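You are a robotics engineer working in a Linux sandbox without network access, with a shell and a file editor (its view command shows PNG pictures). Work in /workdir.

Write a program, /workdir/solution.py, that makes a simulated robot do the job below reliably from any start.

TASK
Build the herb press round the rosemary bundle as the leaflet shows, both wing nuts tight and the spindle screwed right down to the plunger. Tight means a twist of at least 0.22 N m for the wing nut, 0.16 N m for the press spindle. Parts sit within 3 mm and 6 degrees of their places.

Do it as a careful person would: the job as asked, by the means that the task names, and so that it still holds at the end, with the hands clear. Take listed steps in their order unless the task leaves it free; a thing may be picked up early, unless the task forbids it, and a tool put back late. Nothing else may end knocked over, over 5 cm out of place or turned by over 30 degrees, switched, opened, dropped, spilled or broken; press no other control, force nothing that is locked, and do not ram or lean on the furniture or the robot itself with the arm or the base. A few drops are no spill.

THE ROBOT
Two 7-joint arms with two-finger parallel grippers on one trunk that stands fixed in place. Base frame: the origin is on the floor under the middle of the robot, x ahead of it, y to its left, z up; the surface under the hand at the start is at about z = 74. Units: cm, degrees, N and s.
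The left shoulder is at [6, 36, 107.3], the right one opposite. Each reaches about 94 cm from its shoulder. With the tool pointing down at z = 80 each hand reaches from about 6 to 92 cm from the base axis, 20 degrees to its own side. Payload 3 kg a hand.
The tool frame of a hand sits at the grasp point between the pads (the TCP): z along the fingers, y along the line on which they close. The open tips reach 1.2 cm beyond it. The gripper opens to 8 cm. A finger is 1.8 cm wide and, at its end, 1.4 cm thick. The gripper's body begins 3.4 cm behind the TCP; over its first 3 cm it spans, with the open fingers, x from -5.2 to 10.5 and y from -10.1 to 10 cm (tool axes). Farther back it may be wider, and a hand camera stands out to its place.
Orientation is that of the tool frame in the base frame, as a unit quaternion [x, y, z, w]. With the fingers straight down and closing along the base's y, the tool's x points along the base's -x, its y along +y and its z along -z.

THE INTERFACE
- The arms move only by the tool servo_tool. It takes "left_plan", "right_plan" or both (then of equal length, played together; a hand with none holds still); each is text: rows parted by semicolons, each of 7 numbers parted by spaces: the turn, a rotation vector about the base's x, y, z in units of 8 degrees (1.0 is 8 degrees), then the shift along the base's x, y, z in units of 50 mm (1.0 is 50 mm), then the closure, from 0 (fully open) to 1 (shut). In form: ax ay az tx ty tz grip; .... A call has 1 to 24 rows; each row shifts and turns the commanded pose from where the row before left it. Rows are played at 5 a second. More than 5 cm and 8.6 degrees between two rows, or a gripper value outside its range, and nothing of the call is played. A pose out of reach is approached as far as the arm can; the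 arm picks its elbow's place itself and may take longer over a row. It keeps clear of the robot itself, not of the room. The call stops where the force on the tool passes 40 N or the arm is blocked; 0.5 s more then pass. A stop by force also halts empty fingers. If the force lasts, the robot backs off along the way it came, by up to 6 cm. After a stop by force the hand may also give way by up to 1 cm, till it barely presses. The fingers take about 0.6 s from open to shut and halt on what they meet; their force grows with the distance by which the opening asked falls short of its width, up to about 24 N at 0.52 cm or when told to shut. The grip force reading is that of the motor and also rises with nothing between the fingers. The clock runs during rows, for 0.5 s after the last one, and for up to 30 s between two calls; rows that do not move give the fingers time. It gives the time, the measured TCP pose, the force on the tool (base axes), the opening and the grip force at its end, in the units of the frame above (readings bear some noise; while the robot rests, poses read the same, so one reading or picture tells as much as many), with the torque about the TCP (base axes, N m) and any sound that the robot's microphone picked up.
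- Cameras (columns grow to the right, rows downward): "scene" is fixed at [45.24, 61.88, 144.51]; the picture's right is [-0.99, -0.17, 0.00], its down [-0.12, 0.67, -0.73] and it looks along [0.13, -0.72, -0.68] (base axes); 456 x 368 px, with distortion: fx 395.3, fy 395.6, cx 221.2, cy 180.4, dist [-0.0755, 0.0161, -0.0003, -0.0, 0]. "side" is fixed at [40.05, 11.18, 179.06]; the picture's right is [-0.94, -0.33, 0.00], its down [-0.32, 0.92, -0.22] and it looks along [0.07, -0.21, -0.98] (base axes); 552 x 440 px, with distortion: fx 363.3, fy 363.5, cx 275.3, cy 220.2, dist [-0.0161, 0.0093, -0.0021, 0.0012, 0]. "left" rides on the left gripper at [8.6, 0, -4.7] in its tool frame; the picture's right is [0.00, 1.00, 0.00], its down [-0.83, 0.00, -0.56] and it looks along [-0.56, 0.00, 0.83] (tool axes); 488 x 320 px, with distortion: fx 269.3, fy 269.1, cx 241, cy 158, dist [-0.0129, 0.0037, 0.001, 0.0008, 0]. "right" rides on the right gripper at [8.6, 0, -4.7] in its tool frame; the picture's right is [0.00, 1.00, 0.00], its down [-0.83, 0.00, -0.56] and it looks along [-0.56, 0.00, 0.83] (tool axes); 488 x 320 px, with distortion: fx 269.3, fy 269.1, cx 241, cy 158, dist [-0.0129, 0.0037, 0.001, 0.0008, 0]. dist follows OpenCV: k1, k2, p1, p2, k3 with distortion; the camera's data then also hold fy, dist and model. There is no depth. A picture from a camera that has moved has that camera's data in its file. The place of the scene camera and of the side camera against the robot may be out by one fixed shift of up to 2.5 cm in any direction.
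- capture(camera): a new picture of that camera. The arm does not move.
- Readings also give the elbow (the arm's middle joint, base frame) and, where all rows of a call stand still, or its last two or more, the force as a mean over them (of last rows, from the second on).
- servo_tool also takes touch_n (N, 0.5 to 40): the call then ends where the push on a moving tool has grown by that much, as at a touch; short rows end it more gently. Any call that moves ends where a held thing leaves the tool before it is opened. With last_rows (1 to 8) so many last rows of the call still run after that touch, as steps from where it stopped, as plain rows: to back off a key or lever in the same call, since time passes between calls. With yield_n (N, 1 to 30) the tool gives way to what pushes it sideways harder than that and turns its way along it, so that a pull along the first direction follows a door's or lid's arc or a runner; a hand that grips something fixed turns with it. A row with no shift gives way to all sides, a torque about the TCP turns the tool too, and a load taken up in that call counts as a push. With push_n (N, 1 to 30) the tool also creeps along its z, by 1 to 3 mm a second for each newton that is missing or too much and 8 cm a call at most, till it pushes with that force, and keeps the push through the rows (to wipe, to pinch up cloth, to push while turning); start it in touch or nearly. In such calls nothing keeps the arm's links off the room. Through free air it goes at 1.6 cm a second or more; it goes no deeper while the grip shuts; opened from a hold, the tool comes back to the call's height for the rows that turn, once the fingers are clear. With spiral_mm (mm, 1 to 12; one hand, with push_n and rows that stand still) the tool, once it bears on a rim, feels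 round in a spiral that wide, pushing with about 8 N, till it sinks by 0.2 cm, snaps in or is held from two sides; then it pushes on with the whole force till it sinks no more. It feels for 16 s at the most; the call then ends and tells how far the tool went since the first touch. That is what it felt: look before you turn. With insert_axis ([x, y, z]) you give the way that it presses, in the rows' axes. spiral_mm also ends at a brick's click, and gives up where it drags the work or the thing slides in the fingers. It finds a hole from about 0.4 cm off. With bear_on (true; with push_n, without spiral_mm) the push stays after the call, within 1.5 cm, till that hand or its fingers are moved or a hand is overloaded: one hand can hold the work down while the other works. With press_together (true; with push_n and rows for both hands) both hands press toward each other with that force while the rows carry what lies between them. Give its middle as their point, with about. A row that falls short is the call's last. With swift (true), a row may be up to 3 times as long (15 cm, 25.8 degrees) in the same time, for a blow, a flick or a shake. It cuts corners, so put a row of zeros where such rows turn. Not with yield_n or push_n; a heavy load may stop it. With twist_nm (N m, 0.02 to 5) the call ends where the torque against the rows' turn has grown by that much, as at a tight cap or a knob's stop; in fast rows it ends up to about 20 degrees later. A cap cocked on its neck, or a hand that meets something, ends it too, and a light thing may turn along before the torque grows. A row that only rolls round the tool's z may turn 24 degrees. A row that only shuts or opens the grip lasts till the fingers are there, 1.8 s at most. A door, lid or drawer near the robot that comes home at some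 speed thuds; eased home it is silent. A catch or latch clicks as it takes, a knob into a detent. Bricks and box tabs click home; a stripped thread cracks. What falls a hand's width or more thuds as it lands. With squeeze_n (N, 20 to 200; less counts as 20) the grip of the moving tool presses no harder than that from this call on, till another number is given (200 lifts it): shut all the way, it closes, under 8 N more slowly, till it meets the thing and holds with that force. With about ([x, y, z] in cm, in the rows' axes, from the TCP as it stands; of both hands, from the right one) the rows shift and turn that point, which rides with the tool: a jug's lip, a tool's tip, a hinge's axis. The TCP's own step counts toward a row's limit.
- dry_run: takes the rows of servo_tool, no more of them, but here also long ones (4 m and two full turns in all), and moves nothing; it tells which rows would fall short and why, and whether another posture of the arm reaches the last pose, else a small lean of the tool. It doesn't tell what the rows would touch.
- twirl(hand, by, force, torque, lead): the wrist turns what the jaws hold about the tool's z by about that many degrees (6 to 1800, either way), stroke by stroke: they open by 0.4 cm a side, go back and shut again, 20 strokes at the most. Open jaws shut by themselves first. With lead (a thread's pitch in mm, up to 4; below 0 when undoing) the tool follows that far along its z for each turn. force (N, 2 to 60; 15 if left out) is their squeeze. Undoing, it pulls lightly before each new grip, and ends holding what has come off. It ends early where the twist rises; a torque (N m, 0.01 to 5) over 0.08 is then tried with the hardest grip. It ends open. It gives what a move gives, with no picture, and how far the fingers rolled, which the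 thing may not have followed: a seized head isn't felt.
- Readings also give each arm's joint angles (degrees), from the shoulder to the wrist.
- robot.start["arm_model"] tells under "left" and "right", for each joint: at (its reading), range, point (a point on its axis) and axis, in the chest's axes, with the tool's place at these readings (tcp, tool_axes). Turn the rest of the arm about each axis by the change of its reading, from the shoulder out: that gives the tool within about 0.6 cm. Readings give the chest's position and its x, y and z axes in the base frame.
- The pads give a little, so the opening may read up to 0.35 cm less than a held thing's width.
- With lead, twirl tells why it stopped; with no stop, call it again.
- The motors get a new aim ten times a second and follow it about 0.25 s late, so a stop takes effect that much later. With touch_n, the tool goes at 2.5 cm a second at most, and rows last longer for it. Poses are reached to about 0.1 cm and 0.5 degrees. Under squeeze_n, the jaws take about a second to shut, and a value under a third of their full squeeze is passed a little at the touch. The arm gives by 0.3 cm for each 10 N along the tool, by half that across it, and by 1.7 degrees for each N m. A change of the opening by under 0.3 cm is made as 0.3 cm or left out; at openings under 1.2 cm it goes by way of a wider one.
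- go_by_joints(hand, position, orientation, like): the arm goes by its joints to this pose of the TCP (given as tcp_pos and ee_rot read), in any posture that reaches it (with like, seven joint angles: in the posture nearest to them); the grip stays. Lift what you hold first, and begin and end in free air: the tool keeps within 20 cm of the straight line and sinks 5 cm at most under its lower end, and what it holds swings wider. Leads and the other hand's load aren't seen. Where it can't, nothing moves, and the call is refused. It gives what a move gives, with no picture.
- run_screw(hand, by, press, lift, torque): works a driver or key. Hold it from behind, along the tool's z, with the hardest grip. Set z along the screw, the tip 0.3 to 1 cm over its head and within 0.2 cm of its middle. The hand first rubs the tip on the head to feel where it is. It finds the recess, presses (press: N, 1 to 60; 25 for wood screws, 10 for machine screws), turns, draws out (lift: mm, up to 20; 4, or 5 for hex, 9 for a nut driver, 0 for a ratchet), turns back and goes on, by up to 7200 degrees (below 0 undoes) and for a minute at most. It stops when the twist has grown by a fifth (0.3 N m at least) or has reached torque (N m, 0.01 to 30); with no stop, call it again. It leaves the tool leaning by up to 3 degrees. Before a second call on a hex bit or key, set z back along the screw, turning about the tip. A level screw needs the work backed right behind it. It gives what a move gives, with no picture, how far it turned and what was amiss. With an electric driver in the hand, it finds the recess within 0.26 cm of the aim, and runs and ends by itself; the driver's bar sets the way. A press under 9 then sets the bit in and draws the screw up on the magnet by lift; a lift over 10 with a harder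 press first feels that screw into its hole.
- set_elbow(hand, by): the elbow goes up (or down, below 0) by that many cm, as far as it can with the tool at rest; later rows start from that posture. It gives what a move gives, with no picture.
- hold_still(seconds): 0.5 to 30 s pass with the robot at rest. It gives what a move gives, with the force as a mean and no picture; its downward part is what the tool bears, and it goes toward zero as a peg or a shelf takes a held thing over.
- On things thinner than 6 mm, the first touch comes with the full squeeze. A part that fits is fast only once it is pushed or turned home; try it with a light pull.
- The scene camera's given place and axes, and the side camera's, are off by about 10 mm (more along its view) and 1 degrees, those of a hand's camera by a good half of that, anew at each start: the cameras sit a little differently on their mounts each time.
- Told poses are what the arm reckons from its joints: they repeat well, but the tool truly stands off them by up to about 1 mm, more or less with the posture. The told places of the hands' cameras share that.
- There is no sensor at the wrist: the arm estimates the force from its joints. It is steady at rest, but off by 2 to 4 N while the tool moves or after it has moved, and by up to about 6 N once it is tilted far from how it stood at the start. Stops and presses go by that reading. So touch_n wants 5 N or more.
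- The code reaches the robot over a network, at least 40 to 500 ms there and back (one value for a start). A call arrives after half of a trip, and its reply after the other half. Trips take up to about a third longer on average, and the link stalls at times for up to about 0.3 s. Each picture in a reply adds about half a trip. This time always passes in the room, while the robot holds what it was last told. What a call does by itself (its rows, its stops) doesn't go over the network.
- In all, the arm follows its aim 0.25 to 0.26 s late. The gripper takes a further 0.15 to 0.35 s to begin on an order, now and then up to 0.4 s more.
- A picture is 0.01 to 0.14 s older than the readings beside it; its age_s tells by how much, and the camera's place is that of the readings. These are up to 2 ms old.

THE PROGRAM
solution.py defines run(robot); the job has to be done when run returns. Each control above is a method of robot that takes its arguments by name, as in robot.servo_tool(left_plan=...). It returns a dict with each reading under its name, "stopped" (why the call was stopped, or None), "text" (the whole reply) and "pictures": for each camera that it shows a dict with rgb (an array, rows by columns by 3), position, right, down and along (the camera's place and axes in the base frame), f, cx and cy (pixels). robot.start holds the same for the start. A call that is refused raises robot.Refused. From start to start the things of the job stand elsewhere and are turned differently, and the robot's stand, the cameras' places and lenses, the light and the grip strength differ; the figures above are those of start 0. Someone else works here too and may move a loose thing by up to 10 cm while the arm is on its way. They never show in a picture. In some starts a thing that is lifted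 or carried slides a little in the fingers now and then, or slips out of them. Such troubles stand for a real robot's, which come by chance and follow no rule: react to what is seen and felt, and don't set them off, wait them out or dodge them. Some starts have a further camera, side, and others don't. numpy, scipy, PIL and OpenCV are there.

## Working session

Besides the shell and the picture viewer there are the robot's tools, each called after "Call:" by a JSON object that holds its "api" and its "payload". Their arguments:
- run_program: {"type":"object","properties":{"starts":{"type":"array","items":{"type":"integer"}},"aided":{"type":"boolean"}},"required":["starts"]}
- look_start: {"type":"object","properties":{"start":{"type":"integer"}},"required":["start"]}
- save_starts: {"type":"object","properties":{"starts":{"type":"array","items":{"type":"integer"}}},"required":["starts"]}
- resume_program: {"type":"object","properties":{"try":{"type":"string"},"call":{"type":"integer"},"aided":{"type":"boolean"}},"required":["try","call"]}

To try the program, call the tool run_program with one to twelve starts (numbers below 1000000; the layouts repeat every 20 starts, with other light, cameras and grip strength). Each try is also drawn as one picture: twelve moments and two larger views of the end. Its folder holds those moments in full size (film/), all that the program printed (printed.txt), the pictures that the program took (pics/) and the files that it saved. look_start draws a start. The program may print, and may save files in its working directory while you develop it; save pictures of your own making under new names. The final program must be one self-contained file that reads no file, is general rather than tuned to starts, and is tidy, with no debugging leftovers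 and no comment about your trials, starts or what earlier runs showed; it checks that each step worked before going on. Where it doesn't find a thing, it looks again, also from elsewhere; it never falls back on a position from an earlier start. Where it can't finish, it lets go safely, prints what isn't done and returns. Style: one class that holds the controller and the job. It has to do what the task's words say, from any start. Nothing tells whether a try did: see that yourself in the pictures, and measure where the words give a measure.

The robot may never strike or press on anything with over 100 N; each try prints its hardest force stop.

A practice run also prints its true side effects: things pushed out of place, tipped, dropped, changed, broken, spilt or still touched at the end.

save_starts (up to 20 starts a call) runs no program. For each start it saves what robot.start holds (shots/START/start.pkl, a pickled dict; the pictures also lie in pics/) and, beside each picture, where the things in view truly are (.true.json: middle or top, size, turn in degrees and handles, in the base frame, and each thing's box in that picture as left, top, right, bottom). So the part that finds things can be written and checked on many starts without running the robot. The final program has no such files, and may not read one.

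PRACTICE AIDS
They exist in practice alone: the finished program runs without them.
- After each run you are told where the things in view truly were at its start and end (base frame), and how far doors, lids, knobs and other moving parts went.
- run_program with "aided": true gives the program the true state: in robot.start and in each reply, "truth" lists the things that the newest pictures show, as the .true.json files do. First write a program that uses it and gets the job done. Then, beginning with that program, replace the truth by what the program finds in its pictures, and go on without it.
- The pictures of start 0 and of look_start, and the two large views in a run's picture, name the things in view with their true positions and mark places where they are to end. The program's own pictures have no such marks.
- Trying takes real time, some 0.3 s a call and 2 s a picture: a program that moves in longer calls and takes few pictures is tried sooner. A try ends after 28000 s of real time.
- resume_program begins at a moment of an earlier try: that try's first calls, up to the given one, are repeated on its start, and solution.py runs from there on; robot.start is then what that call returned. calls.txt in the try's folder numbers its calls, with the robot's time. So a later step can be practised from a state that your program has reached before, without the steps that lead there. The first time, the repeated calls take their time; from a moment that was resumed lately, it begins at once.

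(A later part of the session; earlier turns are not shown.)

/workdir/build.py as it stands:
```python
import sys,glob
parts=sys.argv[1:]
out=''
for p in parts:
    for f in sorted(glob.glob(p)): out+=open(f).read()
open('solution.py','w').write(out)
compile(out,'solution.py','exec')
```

```bash
cd /workdir && cat src/35_search.py; cat lab2.py ed.py
```

```text
def describe(view, white):
    """Adds to a view its maps: of the edges' directions and of the likeness to each colour."""
    height, width = view.image.shape[:2]
    grid = np.mgrid[:width:4, :height:4].T
    ways = apply(CAMERA, 30 * rays(view, grid.reshape(-1, 2)))
    free = ~hidden(view.fingers, ways, CAMERA[:3, 3], grow=0.3).reshape(grid.shape[:2])
    free = np.pad(np.kron(free, np.ones((4, 4)))[2:height - 2, 2:width - 2], 2).astype(np.float32)
    dx, dy = (cv2.Sobel(view.image, -1, *order, scale=0.125) / (view.image + 25) for order in ((1, 0), (0, 1)))
    xx, yy, xy = (dx * dx).sum(axis=2), (dy * dy).sum(axis=2), (dx * dy).sum(axis=2)
    field = np.dstack([xx - yy, 2 * xy, xx + yy]) * (free / (xx + yy + 0.04 ** 2))[..., None]
    view.fields = [np.dstack([cv2.GaussianBlur(field[..., :2], (0, 0), blur), np.ones_like(free)]) * free[..., None] for blur in (2.5, 7)]
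    shades, wide = tints(view.image, white), cv2.GaussianBlur(field, (0, 0), 4)
    view.likeness = {name: (free * np.exp(-0.5 * (((shades - mean) / spread) ** 2).sum(axis=2))).astype(np.float32)
                     for name, (mean, spread) in COLOURS.items()}
    busy = np.minimum((wide[..., 2] - np.hypot(wide[..., 0], wide[..., 1])) / 0.15, 1)
    view.likeness["glinting"] = busy * (0.3 * free + 0.7 * view.likeness["steel"])


def without(view, parts):
    """A copy of a view in whose maps the known parts are blanked out, but for the flat ones that others may lie on."""
    free = np.ones(view.image.shape[:2], np.float32)
    for part in parts:
        for s in part.solids[2 if part.kind == "base" else 1 if part.kind in FLOORS else 0:]:
            pixels, depth = project(view, apply(part.pose, s.points))
            if depth.min() > 3:
                cv2.fillConvexPoly(free, cv2.convexHull(pixels.round().astype(np.int32)), 0)
    free = cv2.erode(free, np.ones((5, 5)))
    return changed(view, fields=[field * free[..., None] for field in view.fields],
                   likeness={name: likeness * free for name, likeness in view.likeness.items()})


def thinned(count, most):
    return np.unique((np.arange(most) * 0.618034 % 1 * count).astype(int))[:count]


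def look_scores(part, turn, spots, views, coarse=False):
    """How well the part, so turned and with its middle at each of the spots, meets the pictures' edges and colours."""
    edges, colours = np.zeros((2, len(spots), 2))
    skins = [(s.colour, s.skin[thinned(len(s.skin), 1 + 30 // len(part.solids))]) for s in part.solids]
    tiles = np.unique(np.floor((spots[:, :2] - spots[:, :2].min(axis=0)) / 14) @ [100, 1], return_inverse=True)[1]
    for tile in range(tiles.max() + 1):
        chosen = np.nonzero(tiles == tile)[0]
        middle = spots[chosen].mean(axis=0)
        at, shifts = pose(middle - turn @ part.middle, turn), (spots[chosen] - middle)[:, None]
        for view in views:
            pixel, depth = project(view, middle)
            margin = view.focal[0] * (part.radius + np.abs(shifts).max()) / max(depth, 1)
            if not 3 < depth < 62 or (np.abs(pixel - view.centre) > view.centre + margin).any():
                continue
            points, tangents = contour(part.solids, apply(inverse(at), view.eye[:3, 3]))
            if not len(points):
                continue
            some = thinned(len(points), 64)
            world = apply(at, points[some])
            du, dv = unit(project(view, world + 0.02 * tangents[some] @ turn.T)[0] - project(view, world)[0]).T
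            field = sample(view.fields[1 if coarse or depth < 22 else 0], project(view, world + shifts)[0])
            met = field[..., 0] * (dv * dv - du * du) - field[..., 1] * 2 * du * dv
            edges[chosen] += np.column_stack([met.mean(axis=1), field[..., 2].mean(axis=1)])
            for colour, skin in skins:
                pixels = project(view, apply(at, skin) + shifts)[0]
                share = [sample(view.likeness[colour], pixels), sample(view.fields[0], pixels)[..., 2]]
                colours[chosen] += np.mean(share, axis=2).T / len(skins)
    least = np.clip(0.6 * len(views), 0.6, 1.8)
    return edges[:, 0] / np.maximum(edges[:, 1], least), colours[:, 0] / np.maximum(colours[:, 1], least)


def ground(places, floors):
    """The height of the table, or of a flat thing on it, at each place."""
    height = np.full(places.shape[:-1], TABLE)
    for floor in floors:
        plate, local = floor.solids[0], (places[..., :2] - floor.pose[:2, 3]) @ floor.pose[:2, :2]
        height[(np.abs(local) < plate.outline.max(axis=0)).all(axis=-1)] = TABLE + plate.z1
    return height


def resting(part, turn, places, floors):
    """Where the middle of a part, so turned, comes to rest at each place."""
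    points = (part.cloud - part.middle) @ turn.T
    points = points[points[:, 2] < points[:, 2].min() + 1.7]
    points = np.vstack([points[thinned(len(points), 80)], points[points[:, 2].argmin()]])
    return np.column_stack([places, (ground(places[:, None] + points[:, :2], floors) - points[:, 2]).max(axis=1)])


def grid(low, high, step):
    """Points that fill a box of any dimension."""
    return np.mgrid[tuple(slice(a, b + 1e-6, step) for a, b in zip(low, high))].reshape(len(low), -1).T


def rate(part, views, slack, others, **how):
    """Fits a part to the views and gives it a score, near 1 where its edges and colours are all there."""
    share = fit_pose(part, views, slack, others, **how)
    colour = look_scores(part, part.pose[:3, :3], centre(part)[None], views)[1][0]
    part.score = share / 0.7 * min(1, colour / 0.3)
    return part.score


def best_fit(part, choices, views, others, slack=(1, 1, 0.4, 10, 10, 10), **how):
    """A copy of the part at the best of many poses, given as pairs of an orientation and spots for its middle."""
    options = []
    for turn, spots in choices:
        edges, colours = look_scores(part, turn, spots, views)
        merit = edges * (colours + 0.2)
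        options.append((merit.max(), pose(spots[merit.argmax()] - turn @ part.middle, turn)))
    trials = [changed(part, pose=at) for _, at in sorted(options, key=lambda option: -option[0])[:4]]
    return max(trials, key=lambda trial: rate(trial, views, slack, others, **how))


def search(kind, views, area, others, tries=8):
    """The likeliest poses of a kind of part that rests within an area, as parts with a score, the best first."""
    part, stances, found = make_part(kind, np.eye(4)), STANCES[kind], []
    floors = [other for other in others if other.kind in FLOORS and kind not in FLOORS]
    blanked = [without(view, others) for view in views]
    large = part.radius > 8
    places = grid(*area, 1.5 if large else 0.8)
    rough = np.zeros(len(places))
    for turn in stances.rough:
        edges, colours = look_scores(part, turn, resting(part, turn, places, floors), blanked, large)
        rough = np.maximum(rough, (np.maximum(edges, 0) + stances.lenience) * colours)
    while not found or (len(found) < tries and rough.max() > 0 and found[-1].score <= SURE):
        place = places[rough.argmax()]
        rough[np.linalg.norm(places - place, axis=1) < 2.5] = 0
        near = grid(place - 2.4, place + 2.4, 0.6) if part.radius > 4 else grid(place - 1.2, place + 1.2, 0.4)
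        nearest = np.argsort([np.linalg.norm(view.eye[:3, 3] - [*place, TABLE]) for view in views])
        seeing = [k for k in nearest if in_sight(views[k], np.array([[*place, TABLE + 2]]))[0]][:6]
        choices = [(turn, resting(part, turn, near, floors)) for turn in stances.all]
        found.append(best_fit(part, choices, [blanked[k] for k in seeing], others))
        found[-1].views = [views[k] for k in seeing]
    return sorted(found, key=lambda trial: -trial.score)


def right_way_round(board, views):
    """The pose of a board, turned by half a turn if its stand is seen better that way."""
    poses = [board.pose @ pose(turn=Z * flip) for flip in (0, 180)]
    return max(poses, key=lambda at: fit_pose(make_part("stand", at, board.solids[1:2]), views, (0.2, 0.2, 0.1, 1, 1, 2)))


def slid(part, view):
    """A copy of a held part, moved along the pads to where the picture shows it, as its weight may have done."""
    down = -unit(Z - view.tool[:3, 1] * view.tool[2, 1])

    def merit(trial):
        rate(trial, [view], (0.05, 0.05, 0.12, 0.2, 0.3, 1.5), (), axes=view.tool, reaches=(2, 1.5, 1))
        points, tangents = visible_edges(view, trial, ())
        if not len(points):
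            return 0
        match = match_edges(view, trial.pose, points, tangents, 1)
        across = np.abs(unit(match.pull) @ down)
        return 0.5 * trial.score + match.met @ across / max(across.sum(), 5) - 0.04 * np.linalg.norm(centre(trial) - centre(part))

    return max((changed(part, pose=shifted(part.pose, down * by)) for by in np.arange(-1.5, 2.6, 0.25)), key=merit)


def swung(part, view, anyhow):
    """A copy of a held part at the best of the poses to which it may have swung, or tumbled anyhow, between the pads."""
    tool, held = view.tool, inverse(view.tool) @ part.pose
    swings = [pose(turn=[0, y, z]) for y in range(-48, 49, 8) for z in ((0, -20, 20, -40, 40) if anyhow else (0,))]
    rolls = [pose(turn=Z * roll) for roll in (range(0, 180, 20) if anyhow else (0,))]
    slides = grid((-1.5, 0, -0.9), (1.5, 0, 1.5), 0.3) @ tool[:3, :3].T
    poses = [tool @ swing @ held @ roll for swing in swings for roll in rolls]
    return best_fit(part, [(at[:3, :3], apply(at, part.middle) + slides) for at in poses], [view], (), LOOSE[anyhow], axes=tool)


def find_leaflet(cloud, behind):
    """Points on the face of the leaflet, which stands behind some x and leans back, from the points seen in space."""
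    cloud = cloud[(cloud[:, 2] > TABLE + 2) & (cloud[:, 0] > behind)]
    votes = [(0, 0.0, behind + 8, [-60, 60])]
    for yaw in range(-30, 31):
        depth = cloud @ heading(yaw) - (cloud[:, 2] - TABLE) * LEAFLET.slope
        close = np.abs(depth - depth[:, None]) < 0.5
        if len(cloud) and close.sum(axis=1).max() > 8:
            k = close.sum(axis=1).argmax()
            low, high = np.percentile(cloud[close[k]] @ heading(yaw + 90), [4, 96])
            votes.append((close[k].sum(), yaw, depth[k], [min(low, high - LEAFLET.width), max(high, low + LEAFLET.width)]))
    _, yaw, depth, (low, high) = max(votes)
    across, up = grid((low, 0), (high, LEAFLET.height), 1.3).T
    return apply(pose(TABLE * Z, Z * yaw), np.column_stack([depth - 0.7 + up * LEAFLET.slope, across, up]))


def spun(step, span=360, tilts=(0,), rolls=(0,)):
    """Orientations: rolled about the part's own axis, tilted about its x axis and then turned about the upright."""
    return [(pose(turn=Z * yaw) @ pose(turn=X * tilt) @ pose(turn=Z * roll))[:3, :3]
            for yaw in np.arange(0, span, step) for tilt in tilts for roll in rolls]


def round_stances(*fallen, span=360):
    upright = [np.eye(3)]
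    return Record(rough=upright + spun(span / 6, span, fallen), lenience=0.05,
                  all=upright + spun(45, tilts=[14]) + spun(12, span, fallen))


SURE, LIKELY = 0.8, 0.45
LOOSE = {False: (0.25, 0.05, 0.25, 1.5, 6, 1.5), True: (0.3, 0.15, 0.3, 10, 10, 10)}
FLOORS = ("left board", "right board", "base")
LEAFLET = Record(width=42, height=26.5, slope=0.364)
STANCES = {
    "left board": Record(rough=spun(8, 180), all=spun(3, 180), lenience=0.02),
    "right board": Record(rough=spun(8, 180), all=spun(3, 360), lenience=0.02),
    "base": Record(rough=spun(20, 180), all=spun(6, 180), lenience=0.1),
    "pan": round_stances(),
    "disc": round_stances(),
    "tube": round_stances(90, span=180),
    "bundle": round_stances(90, span=180),
    "plunger": round_stances(116),
    "sleeve": round_stances(90, span=180),
    "crossbar": Record(rough=spun(15, 180), all=spun(6, 180, tilts=[-90, -20, 0, 20, 90]), lenience=0.1),
    "nut": Record(rough=spun(90, tilts=[90]), lenience=0.3,
                  all=spun(20, 180) + spun(20, tilts=[90], rolls=[-54, -18, 0, 18, 54]) + spun(20, tilts=[123])),
    "spindle": Record(rough=spun(30, tilts=[75]), all=spun(12, tilts=[70, 79], rolls=[-20, 0, 20]), lenience=0.1),
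}
import pickle,glob,sys,os,time
for f in sorted(glob.glob('/workdir/src/*.py')): exec(compile(open(f).read(),f,'exec'))
TRUE = {'base':'press base','pan':'drip pan','disc':'drain disc','tube':'sieve tube','bundle':'rosemary bundle','plunger':'red plunger','crossbar':'wooden crossbar','sleeve':'black sleeve','nut':'wing nut','spindle':'press spindle'}
np.set_printoptions(precision=2,suppress=True,linewidth=200)
def r2(v,n=2): return '['+' '.join(f'{x:.{n}f}' for x in np.ravel(v))+']'
class Log:
    def __init__(s,run):
        s.dir=sorted(glob.glob(f'/workdir/runs/{run}'))[-1]
        s.d=pickle.load(open(s.dir+'/log.pkl','rb')); s.raw=s.d['views']; s.cache={}
    def view(s,k):
        if k not in s.cache:
            l=s.raw[k]; pic=dict(l['pic']); pic['rgb']=cv2.imdecode(pic['rgb'],1)
            v=make_view(pic,l['hand'],l['width']); v.rgb=pic['rgb']
            v.tool=shifted(v.tool,-s.d['bias'][v.hand]); v.eye=v.tool@s.d['mounts'][v.hand]; describe(v,s.d['white'][v.hand]); v.no=k
            s.cache[k]=v
        return s.cache[k]
    def parts(s,k):
        out=[make_part(kind,p.copy()) for kind,p,m in s.raw[k]['parts']]
        for p,(_,_,m) in zip(out,s.raw[k]['parts']): p.score=1.0; p.mate=out[0] if m else None
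        return out
    def truth(s,k,kind,near):
        l=[t for t in s.raw[k]['truth'] or [] if t['name']==TRUE[kind]]
        return min(l,key=lambda t:np.linalg.norm(np.subtract(t['centre'],near))) if l else None
    def press(s,k):
        class R: start={'left_tcp_pos':[45,48,104],'right_tcp_pos':[45,-48,104],'left_ee_rot':[0,1,0,0],'right_ee_rot':[0,1,0,0]}
        p=HerbPress(R()); p.parts=s.parts(k); p.leaflet=s.d['leaflet']; p.mounts=s.d['mounts']; p.in_reach=lambda *a:True; p.working=s.raw[k]['hand']
        return p
def draw(v,parts,sc=2,crop=None,pad=10,size=None,others=None):
    im=cv2.resize((255*(v.rgb[:,:,::-1]/255.)**0.75).astype(np.uint8),None,fx=sc,fy=sc,interpolation=cv2.INTER_CUBIC); U=[]
    for p in parts:
        e=visible_edges(v,p,parts if others is None else others)
        if not len(e[0]): continue
        m=match_edges(v,p.pose,*e,1)
        if crop is None or p is crop: U.append(m.pixels)
        for u,o,w in zip(m.pixels,m.offset,m.met):
            cv2.circle(im,tuple(np.round(((u+.5)*sc-.5)*4).astype(int)),4,(0,255,0) if w>0.3 else (0,0,255),-1,cv2.LINE_AA,2)
    if crop is not None and U:
        U=np.vstack(U); c=(U.min(0)+U.max(0))/2; r=(U.max(0)-U.min(0)).max()/2+pad
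        im=cv2.getRectSubPix(im,(int(2*r*sc),)*2,tuple(c*sc))
    if size: im=cv2.resize(im,(size,size),interpolation=cv2.INTER_AREA)
    return im[::-1,::-1].copy()
def tile(ims,cols,name):
    h,w=max(i.shape[0] for i in ims),max(i.shape[1] for i in ims)
    ims=[np.pad(i,((0,h-i.shape[0]),(0,w-i.shape[1]),(0,0))) for i in ims]
    while len(ims)%cols: ims.append(np.zeros_like(ims[0]))
    cv2.imwrite(f'/workdir/v/{name}.png',np.vstack([np.hstack(ims[i:i+cols]) for i in range(0,len(ims),cols)]))
def label(im,t): return cv2.putText(im,str(t),(4,16),0,0.55,(0,255,255),1,cv2.LINE_AA)
def sub(path, *pairs):
    s=open(path).read()
    for a,b in pairs:
        assert s.count(a)==1,(path,a,s.count(a))
        s=s.replace(a,b)
    open(path,'w').write(s)
def method(path,name,text):
    import re
    s=open(path).read()
    m=re.search(r'^( *)def '+name+r'\(.*?(?=^\1(def |# |class )|^(def |[A-Z_]+[ ,])|\Z)',s,re.S|re.M); assert m,name
    old=m.group(0); tail=old[len(old.rstrip('\n')):]
    s=s[:m.start()]+(text.strip('\n')+tail if text.strip() else '')+s[m.end():]
    open(path,'w').write(s)
```

```bash
cd /workdir && python build.py 'src/*.py' dev/log.py && python -c "import ast;ast.parse(open('solution.py').read())"
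```

```text
(no output)
```

Call:
{"api": "run_program", "payload": {"starts": [2,7,11,16,19,4], "aided": true}}

```text
start 2: the program ran to its end; ended at 1011 s after 544 calls; force stops 0; side effects: none; picture: runs/017_start2/film.png
truly, at the start (base frame, cm): press base middle [59.2, 6.9, 81.5], turned -162.0 degrees; drip pan middle [41.6, 32.2, 76.4], turned 89.0 degrees; drain disc middle [61.1, 45.4, 75.8], turned 11.0 degrees; sieve tube middle [52.5, 36.2, 77.8], turned -72.0 degrees; rosemary bundle middle [61.4, 36.2, 77.3], turned -134.0 degrees; red plunger middle [61.3, 27.1, 76.5], turned 116.0 degrees; wooden crossbar middle [44.9, -23.6, 75.7], turned 104.0 degrees; black sleeve middle [63.3, -22.2, 80.3], turned -99.0 degrees; black sleeve middle [62.2, -29.1, 80.3], turned -99.0 degrees; wing nut middle [54.5, -18.2, 75.6], turned -127.0 degrees; wing nut middle [56.0, -29.5, 75.6], turned -130.0 degrees; press spindle middle [72.4, -31.3, 75.9], turned 174.0 degrees; parts board middle [55.0, -30.0, 76.1], turned -99.0 degrees; parts board middle [51.7, 36.3, 74.4], turned -90.0 degrees
truly, at the end (base frame, cm): press base middle [59.8, 7.5, 81.5], turned -156.0 degrees; drip pan middle [59.8, 7.5, 77.2], turned 107.0 degrees; drain disc middle [59.8, 7.4, 77.0], turned -34.0 degrees; sieve tube middle [59.8, 7.4, 80.2], turned -48.0 degrees; rosemary bundle middle [59.8, 7.4, 79.7], turned -110.0 degrees; red plunger middle [59.9, 7.4, 83.9], turned 133.0 degrees; wooden crossbar middle [59.9, 7.5, 87.5], turned 24.0 degrees; black sleeve middle [67.0, 10.6, 81.1], turned -89.0 degrees; black sleeve middle [52.8, 4.4, 81.1], turned -97.0 degrees; wing nut middle [52.7, 4.4, 89.1], turned -90.0 degrees;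 wing nut middle [67.0, 10.6, 89.5], turned 150.0 degrees; press spindle middle [72.3, -31.3, 75.9], turned 174.0 degrees; parts board middle [51.7, 36.3, 74.4], turned -90.0 degrees; parts board middle [55.0, -30.0, 76.1], turned -99.0 degrees; folded teal t-shirt middle [60.4, 74.6, 76.9], turned -89.0 degrees; folded grey t-shirt middle [62.1, 75.1, 74.9], turned -91.0 degrees
Not done: the nut won't go into its place. In place so far: drip pan, drain disc, sieve tube, rosemary bundle, plunger, sleeve, sleeve, crossbar, wing nut.
t 1011.0 real 2357

start 7: the program ran to its end; ended at 814 s after 488 calls; force stops 0; side effects: none; picture: runs/017_start7/film.png
truly, at the start (base frame, cm): press base middle [70.0, 1.5, 81.5], turned -156.0 degrees; drip pan middle [57.9, 27.9, 76.4], turned 33.0 degrees; drain disc middle [77.0, 35.9, 75.8], turned 119.0 degrees; sieve tube middle [83.6, 24.0, 77.8], turned 109.0 degrees; rosemary bundle middle [73.5, 24.4, 77.3], turned 87.0 degrees; red plunger middle [74.2, 18.5, 76.5], turned -91.0 degrees; wooden crossbar middle [59.4, -30.6, 75.7], turned 98.0 degrees; black sleeve middle [76.9, -16.3, 80.3], turned -84.0 degrees; black sleeve middle [77.7, -23.2, 80.3], turned -84.0 degrees; wing nut middle [65.5, -12.7, 75.6], turned -63.0 degrees; wing nut middle [68.6, -18.9, 75.6], turned 124.0 degrees; press spindle middle [76.8, -37.0, 76.4], turned 126.0 degrees; parts board middle [71.3, 27.5, 74.4], turned -91.0 degrees; parts board middle [70.9, -25.9, 76.1], turned -84.0 degrees
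truly, at the end (base frame, cm): press base middle [66.8, -1.7, 81.5], turned -165.0 degrees; drip pan middle [66.7, -1.7, 77.2], turned 88.0 degrees; drain disc middle [66.8, -1.6, 77.0], turned 157.0 degrees; sieve tube middle [66.8, -1.6, 80.2], turned 141.0 degrees; rosemary bundle middle [66.8, -1.6, 79.7], turned 99.0 degrees; red plunger middle [66.8, -1.5, 83.9], turned -82.0 degrees; wooden crossbar middle [66.8, -1.7, 87.5], turned 15.0 degrees; black sleeve middle [74.4, 0.3, 81.1], turned -78.0 degrees; black sleeve middle [59.2, -3.8, 81.1], turned -83.0 degrees; wing nut middle [65.5, -12.6, 75.5], turned -59.0 degrees; wing nut middle [59.3, -3.7, 89.4], turned 143.0 degrees; press spindle middle [76.8, -37.0, 76.4], turned 126.0 degrees; parts board middle [71.3, 27.5, 74.4], turned -91.0 degrees
Not done: the nut won't go into its place. In place so far: drip pan, drain disc, sieve tube, rosemary bundle, plunger, sleeve, sleeve, crossbar.
t 813.5 real 1495

start 11: the program ran to its end; ended at 730 s after 472 calls; force stops 0; side effects: none; picture: runs/017_start11/film.png
truly, at the start (base frame, cm): press base middle [63.8, 2.8, 81.5], turned -89.0 degrees; drip pan middle [45.1, 26.7, 76.4], turned -115.0 degrees; drain disc middle [60.1, 26.6, 75.8], turned -75.0 degrees; sieve tube middle [66.2, 45.3, 77.8], turned 89.0 degrees; rosemary bundle middle [69.1, 28.7, 77.3], turned -15.0 degrees; red plunger middle [72.6, 17.8, 76.2], turned 137.0 degrees; wooden crossbar middle [46.8, -37.0, 75.7], turned 130.0 degrees; black sleeve middle [65.8, -20.6, 80.3], turned -87.0 degrees; black sleeve middle [66.2, -27.6, 80.3], turned -87.0 degrees; wing nut middle [53.6, -23.5, 75.6], turned 167.0 degrees; wing nut middle [59.4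, -30.7, 75.6], turned 148.0 degrees; press spindle middle [69.7, -35.3, 76.4], turned 118.0 degrees; parts board middle [57.7, 32.8, 74.4], turned -92.0 degrees; parts board middle [59.4, -30.0, 76.1], turned -87.0 degrees
truly, at the end (base frame, cm): press base middle [64.0, 2.6, 81.5], turned -88.0 degrees; drip pan middle [64.1, 2.5, 77.2], turned -123.0 degrees; drain disc middle [64.1, 2.5, 77.0], turned -81.0 degrees; sieve tube middle [64.1, 2.5, 80.2], turned 86.0 degrees; rosemary bundle middle [64.2, 2.6, 79.7], turned -7.0 degrees; red plunger middle [64.1, 2.6, 83.9], turned 151.0 degrees; wooden crossbar middle [63.9, 2.6, 87.5], turned 92.0 degrees; black sleeve middle [64.2, -5.3, 81.1], turned -89.0 degrees; black sleeve middle [63.7, 10.3, 81.1], turned -88.0 degrees; wing nut middle [63.9, 6.0, 89.1], turned 77.0 degrees; wing nut middle [64.2, -5.2, 89.1], turned 64.0 degrees; press spindle middle [69.7, -35.3, 76.4], turned 118.0 degrees; parts board middle [57.7, 32.7, 74.4], turned -92.0 degrees; parts board middle [59.3, -30.0, 76.1], turned -87.0 degrees; folded teal t-shirt middle [65.4, 74.6, 76.9], turned -89.0 degrees; folded grey t-shirt middle [67.1, 75.1, 74.9], turned -91.0 degrees
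Not done: no hand can get at the nut. In place so far: drip pan, drain disc, sieve tube, rosemary bundle, plunger, sleeve, sleeve, crossbar, wing nut.
t 729.5 real 1885

start 16: the program ran to its end; ended at 284 s after 173 calls; force stops 0; side effects: none; picture: runs/017_start16/film.png
truly, at the start (base frame, cm): press base middle [68.8, 1.9, 81.5], turned -27.0 degrees; drip pan middle [59.2, 20.5, 76.4], turned -2.0 degrees; drain disc middle [55.7, 43.4, 75.8], turned 166.0 degrees; sieve tube middle [73.3, 43.8, 77.8], turned 30.0 degrees; rosemary bundle middle [70.6, 26.9, 77.3], turned -53.0 degrees; red plunger middle [74.7, 17.5, 76.2], turned -12.0 degrees; wooden crossbar middle [49.6, -16.2, 75.5], turned -97.0 degrees; black sleeve middle [72.6, -18.1, 80.3], turned -97.0 degrees; black sleeve middle [71.6, -25.0, 80.3], turned -97.0 degrees; wing nut middle [63.9, -18.2, 75.6], turned 70.0 degrees; wing nut middle [59.9, -32.0, 75.6], turned 118.0 degrees; press spindle middle [68.8, -36.6, 76.4], turned 144.0 degrees; parts board middle [64.4, -26.1, 76.1], turned -97.0 degrees; parts board middle [64.2, 32.9, 74.4], turned -94.0 degrees
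truly, at the end (base frame, cm): press base middle [68.8, 1.9, 81.5], turned -27.0 degrees; drip pan middle [68.8, 2.0, 77.2], turned -11.0 degrees; drain disc middle [68.8, 2.0, 77.0], turned 150.0 degrees; sieve tube middle [68.8, 2.0, 80.2], turned -1.0 degrees; rosemary bundle middle [68.8, 2.0, 79.7], turned -65.0 degrees; red plunger middle [68.8, 1.9, 83.9], turned -20.0 degrees; wooden crossbar middle [49.6, -16.2, 75.5], turned -97.0 degrees; black sleeve middle [61.8, 5.5, 81.1], turned -95.0 degrees; black sleeve middle [75.7, -1.7, 81.1], turned -95.0 degrees; wing nut middle [63.9, -18.2, 75.6], turned 70.0 degrees; wing nut middle [60.0, -32.0, 75.6], turned 118.0 degrees; press spindle middle [68.8, -36.6, 76.4], turned 144.0 degrees; parts board middle [64.2, 32.9, 74.4], turned -94.0 degrees; parts board middle [64.5, -26.1, 76.1], turned -97.0 degrees
Not done: no hand can get at the crossbar. In place so far: drip pan, drain disc, sieve tube, rosemary bundle, plunger, sleeve, sleeve.
t 283.6 real 658

start 19: the program ran to its end; ended at 846 s after 503 calls; force stops 1, the hardest at 42 N; side effects: none; picture: runs/017_start19/film.png
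truly, at the start (base frame, cm): press base middle [69.2, 9.0, 81.5], turned 0.0 degrees; drip pan middle [62.1, 25.7, 76.4], turned -59.0 degrees; drain disc middle [50.1, 48.4, 75.8], turned 41.0 degrees; sieve tube middle [59.6, 51.4, 77.5], turned -11.0 degrees; rosemary bundle middle [66.5, 40.6, 77.3], turned -164.0 degrees; red plunger middle [76.4, 30.9, 76.5], turned 42.0 degrees; wooden crossbar middle [50.5, -11.4, 75.7], turned -117.0 degrees; black sleeve middle [72.4, -12.2, 80.3], turned -90.0 degrees; black sleeve middle [72.4, -19.2, 80.3], turned -90.0 degrees; wing nut middle [62.3, -6.1, 74.8], turned -159.0 degrees; wing nut middle [60.1, -22.8, 75.6], turned -2.0 degrees; press spindle middle [64.5, -34.7, 75.9], turned -25.0 degrees; parts board middle [64.7, 36.3, 74.4], turned -91.0 degrees; parts board middle [65.4, -21.2, 76.1], turned -90.0 degrees
truly, at the end (base frame, cm): press base middle [57.2, 7.1, 81.5], turned 18.0 degrees; drip pan middle [57.1, 7.1, 77.2], turned -14.0 degrees; drain disc middle [57.1, 7.1, 77.0], turned 49.0 degrees; sieve tube middle [57.0, 7.1, 80.2], turned -21.0 degrees; rosemary bundle middle [56.9, 7.1, 79.7], turned -7.0 degrees; red plunger middle [57.1, 7.1, 83.9], turned 33.0 degrees; wooden crossbar middle [57.2, 7.1, 87.5], turned -162.0 degrees; black sleeve middle [64.6, 9.6, 81.1], turned -86.0 degrees; black sleeve middle [49.7, 4.7, 81.1], turned -51.0 degrees; wing nut middle [62.3, -6.1, 74.8], turned -159.0 degrees; wing nut middle [49.8, 4.7, 89.7], turned -32.0 degrees; press spindle middle [64.5, -34.7, 75.9], turned -23.0 degrees; parts board middle [64.7, 36.3, 74.4], turned -91.0 degrees; parts board middle [65.4, -21.2, 76.1], turned -90.0 degrees
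Not done: no hand can get at the nut. In place so far: drip pan, drain disc, sieve tube, rosemary bundle, plunger, sleeve, sleeve, crossbar.
t 845.7 real 1734

start 4: the program ran to its end; ended at 807 s after 481 calls; force stops 3, the hardest at 61 N; side effects: none; picture: runs/017_start4/film.png
truly, at the start (base frame, cm): press base middle [62.2, -6.2, 81.5], turned 150.0 degrees; drip pan middle [51.2, 19.8, 76.4], turned -177.0 degrees; drain disc middle [57.3, 36.3, 75.8], turned 94.0 degrees; sieve tube middle [75.1, 29.3, 77.8], turned 31.0 degrees; rosemary bundle middle [77.6, 18.3, 77.3], turned 33.0 degrees; red plunger middle [66.4, 12.1, 76.5], turned 166.0 degrees; wooden crossbar middle [50.0, -40.0, 75.6], turned 75.0 degrees; black sleeve middle [73.8, -32.7, 80.3], turned -94.0 degrees; black sleeve middle [73.3, -39.6, 80.3], turned -94.0 degrees; wing nut middle [62.5, -29.5, 75.6], turned 64.0 degrees; wing nut middle [66.9, -43.2, 75.6], turned -151.0 degrees; press spindle middle [72.9, -52.8, 76.2], turned -155.0 degrees; parts board middle [63.2, 24.9, 74.4], turned -89.0 degrees; parts board middle [66.2, -41.2, 76.1], turned -94.0 degrees
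truly, at the end (base frame, cm): press base middle [65.2, -8.3, 81.5], turned 148.0 degrees; drip pan middle [65.2, -8.3, 77.2], turned -165.0 degrees; drain disc middle [65.3, -8.3, 77.0], turned 77.0 degrees; sieve tube middle [65.4, -8.3, 80.2], turned 9.0 degrees; rosemary bundle middle [65.3, -8.4, 79.7], turned 23.0 degrees; red plunger middle [65.3, -8.3, 83.9], turned 150.0 degrees; wooden crossbar middle [65.2, -8.3, 87.5], turned 148.0 degrees; black sleeve middle [58.6, -4.1, 81.1], turned -104.0 degrees; black sleeve middle [71.8, -12.4, 81.1], turned -93.0 degrees; wing nut middle [62.5, -29.5, 75.6], turned 64.0 degrees; wing nut middle [71.8, -12.4, 89.1], turned -122.0 degrees; press spindle middle [72.9, -52.8, 76.2], turned -155.0 degrees; parts board middle [66.2, -41.2, 76.1], turned -94.0 degrees; folded teal t-shirt middle [70.3, 64.6, 76.9], turned -89.0 degrees; parts board middle [63.2, 24.9, 74.4], turned -89.0 degrees; folded grey t-shirt middle [72.0, 65.1, 74.9], turned -91.0 degrees
Not done: no hand can get at the nut. In place so far: drip pan, drain disc, sieve tube, rosemary bundle, plunger, sleeve, sleeve, crossbar.
t 807.0 real 1910
```

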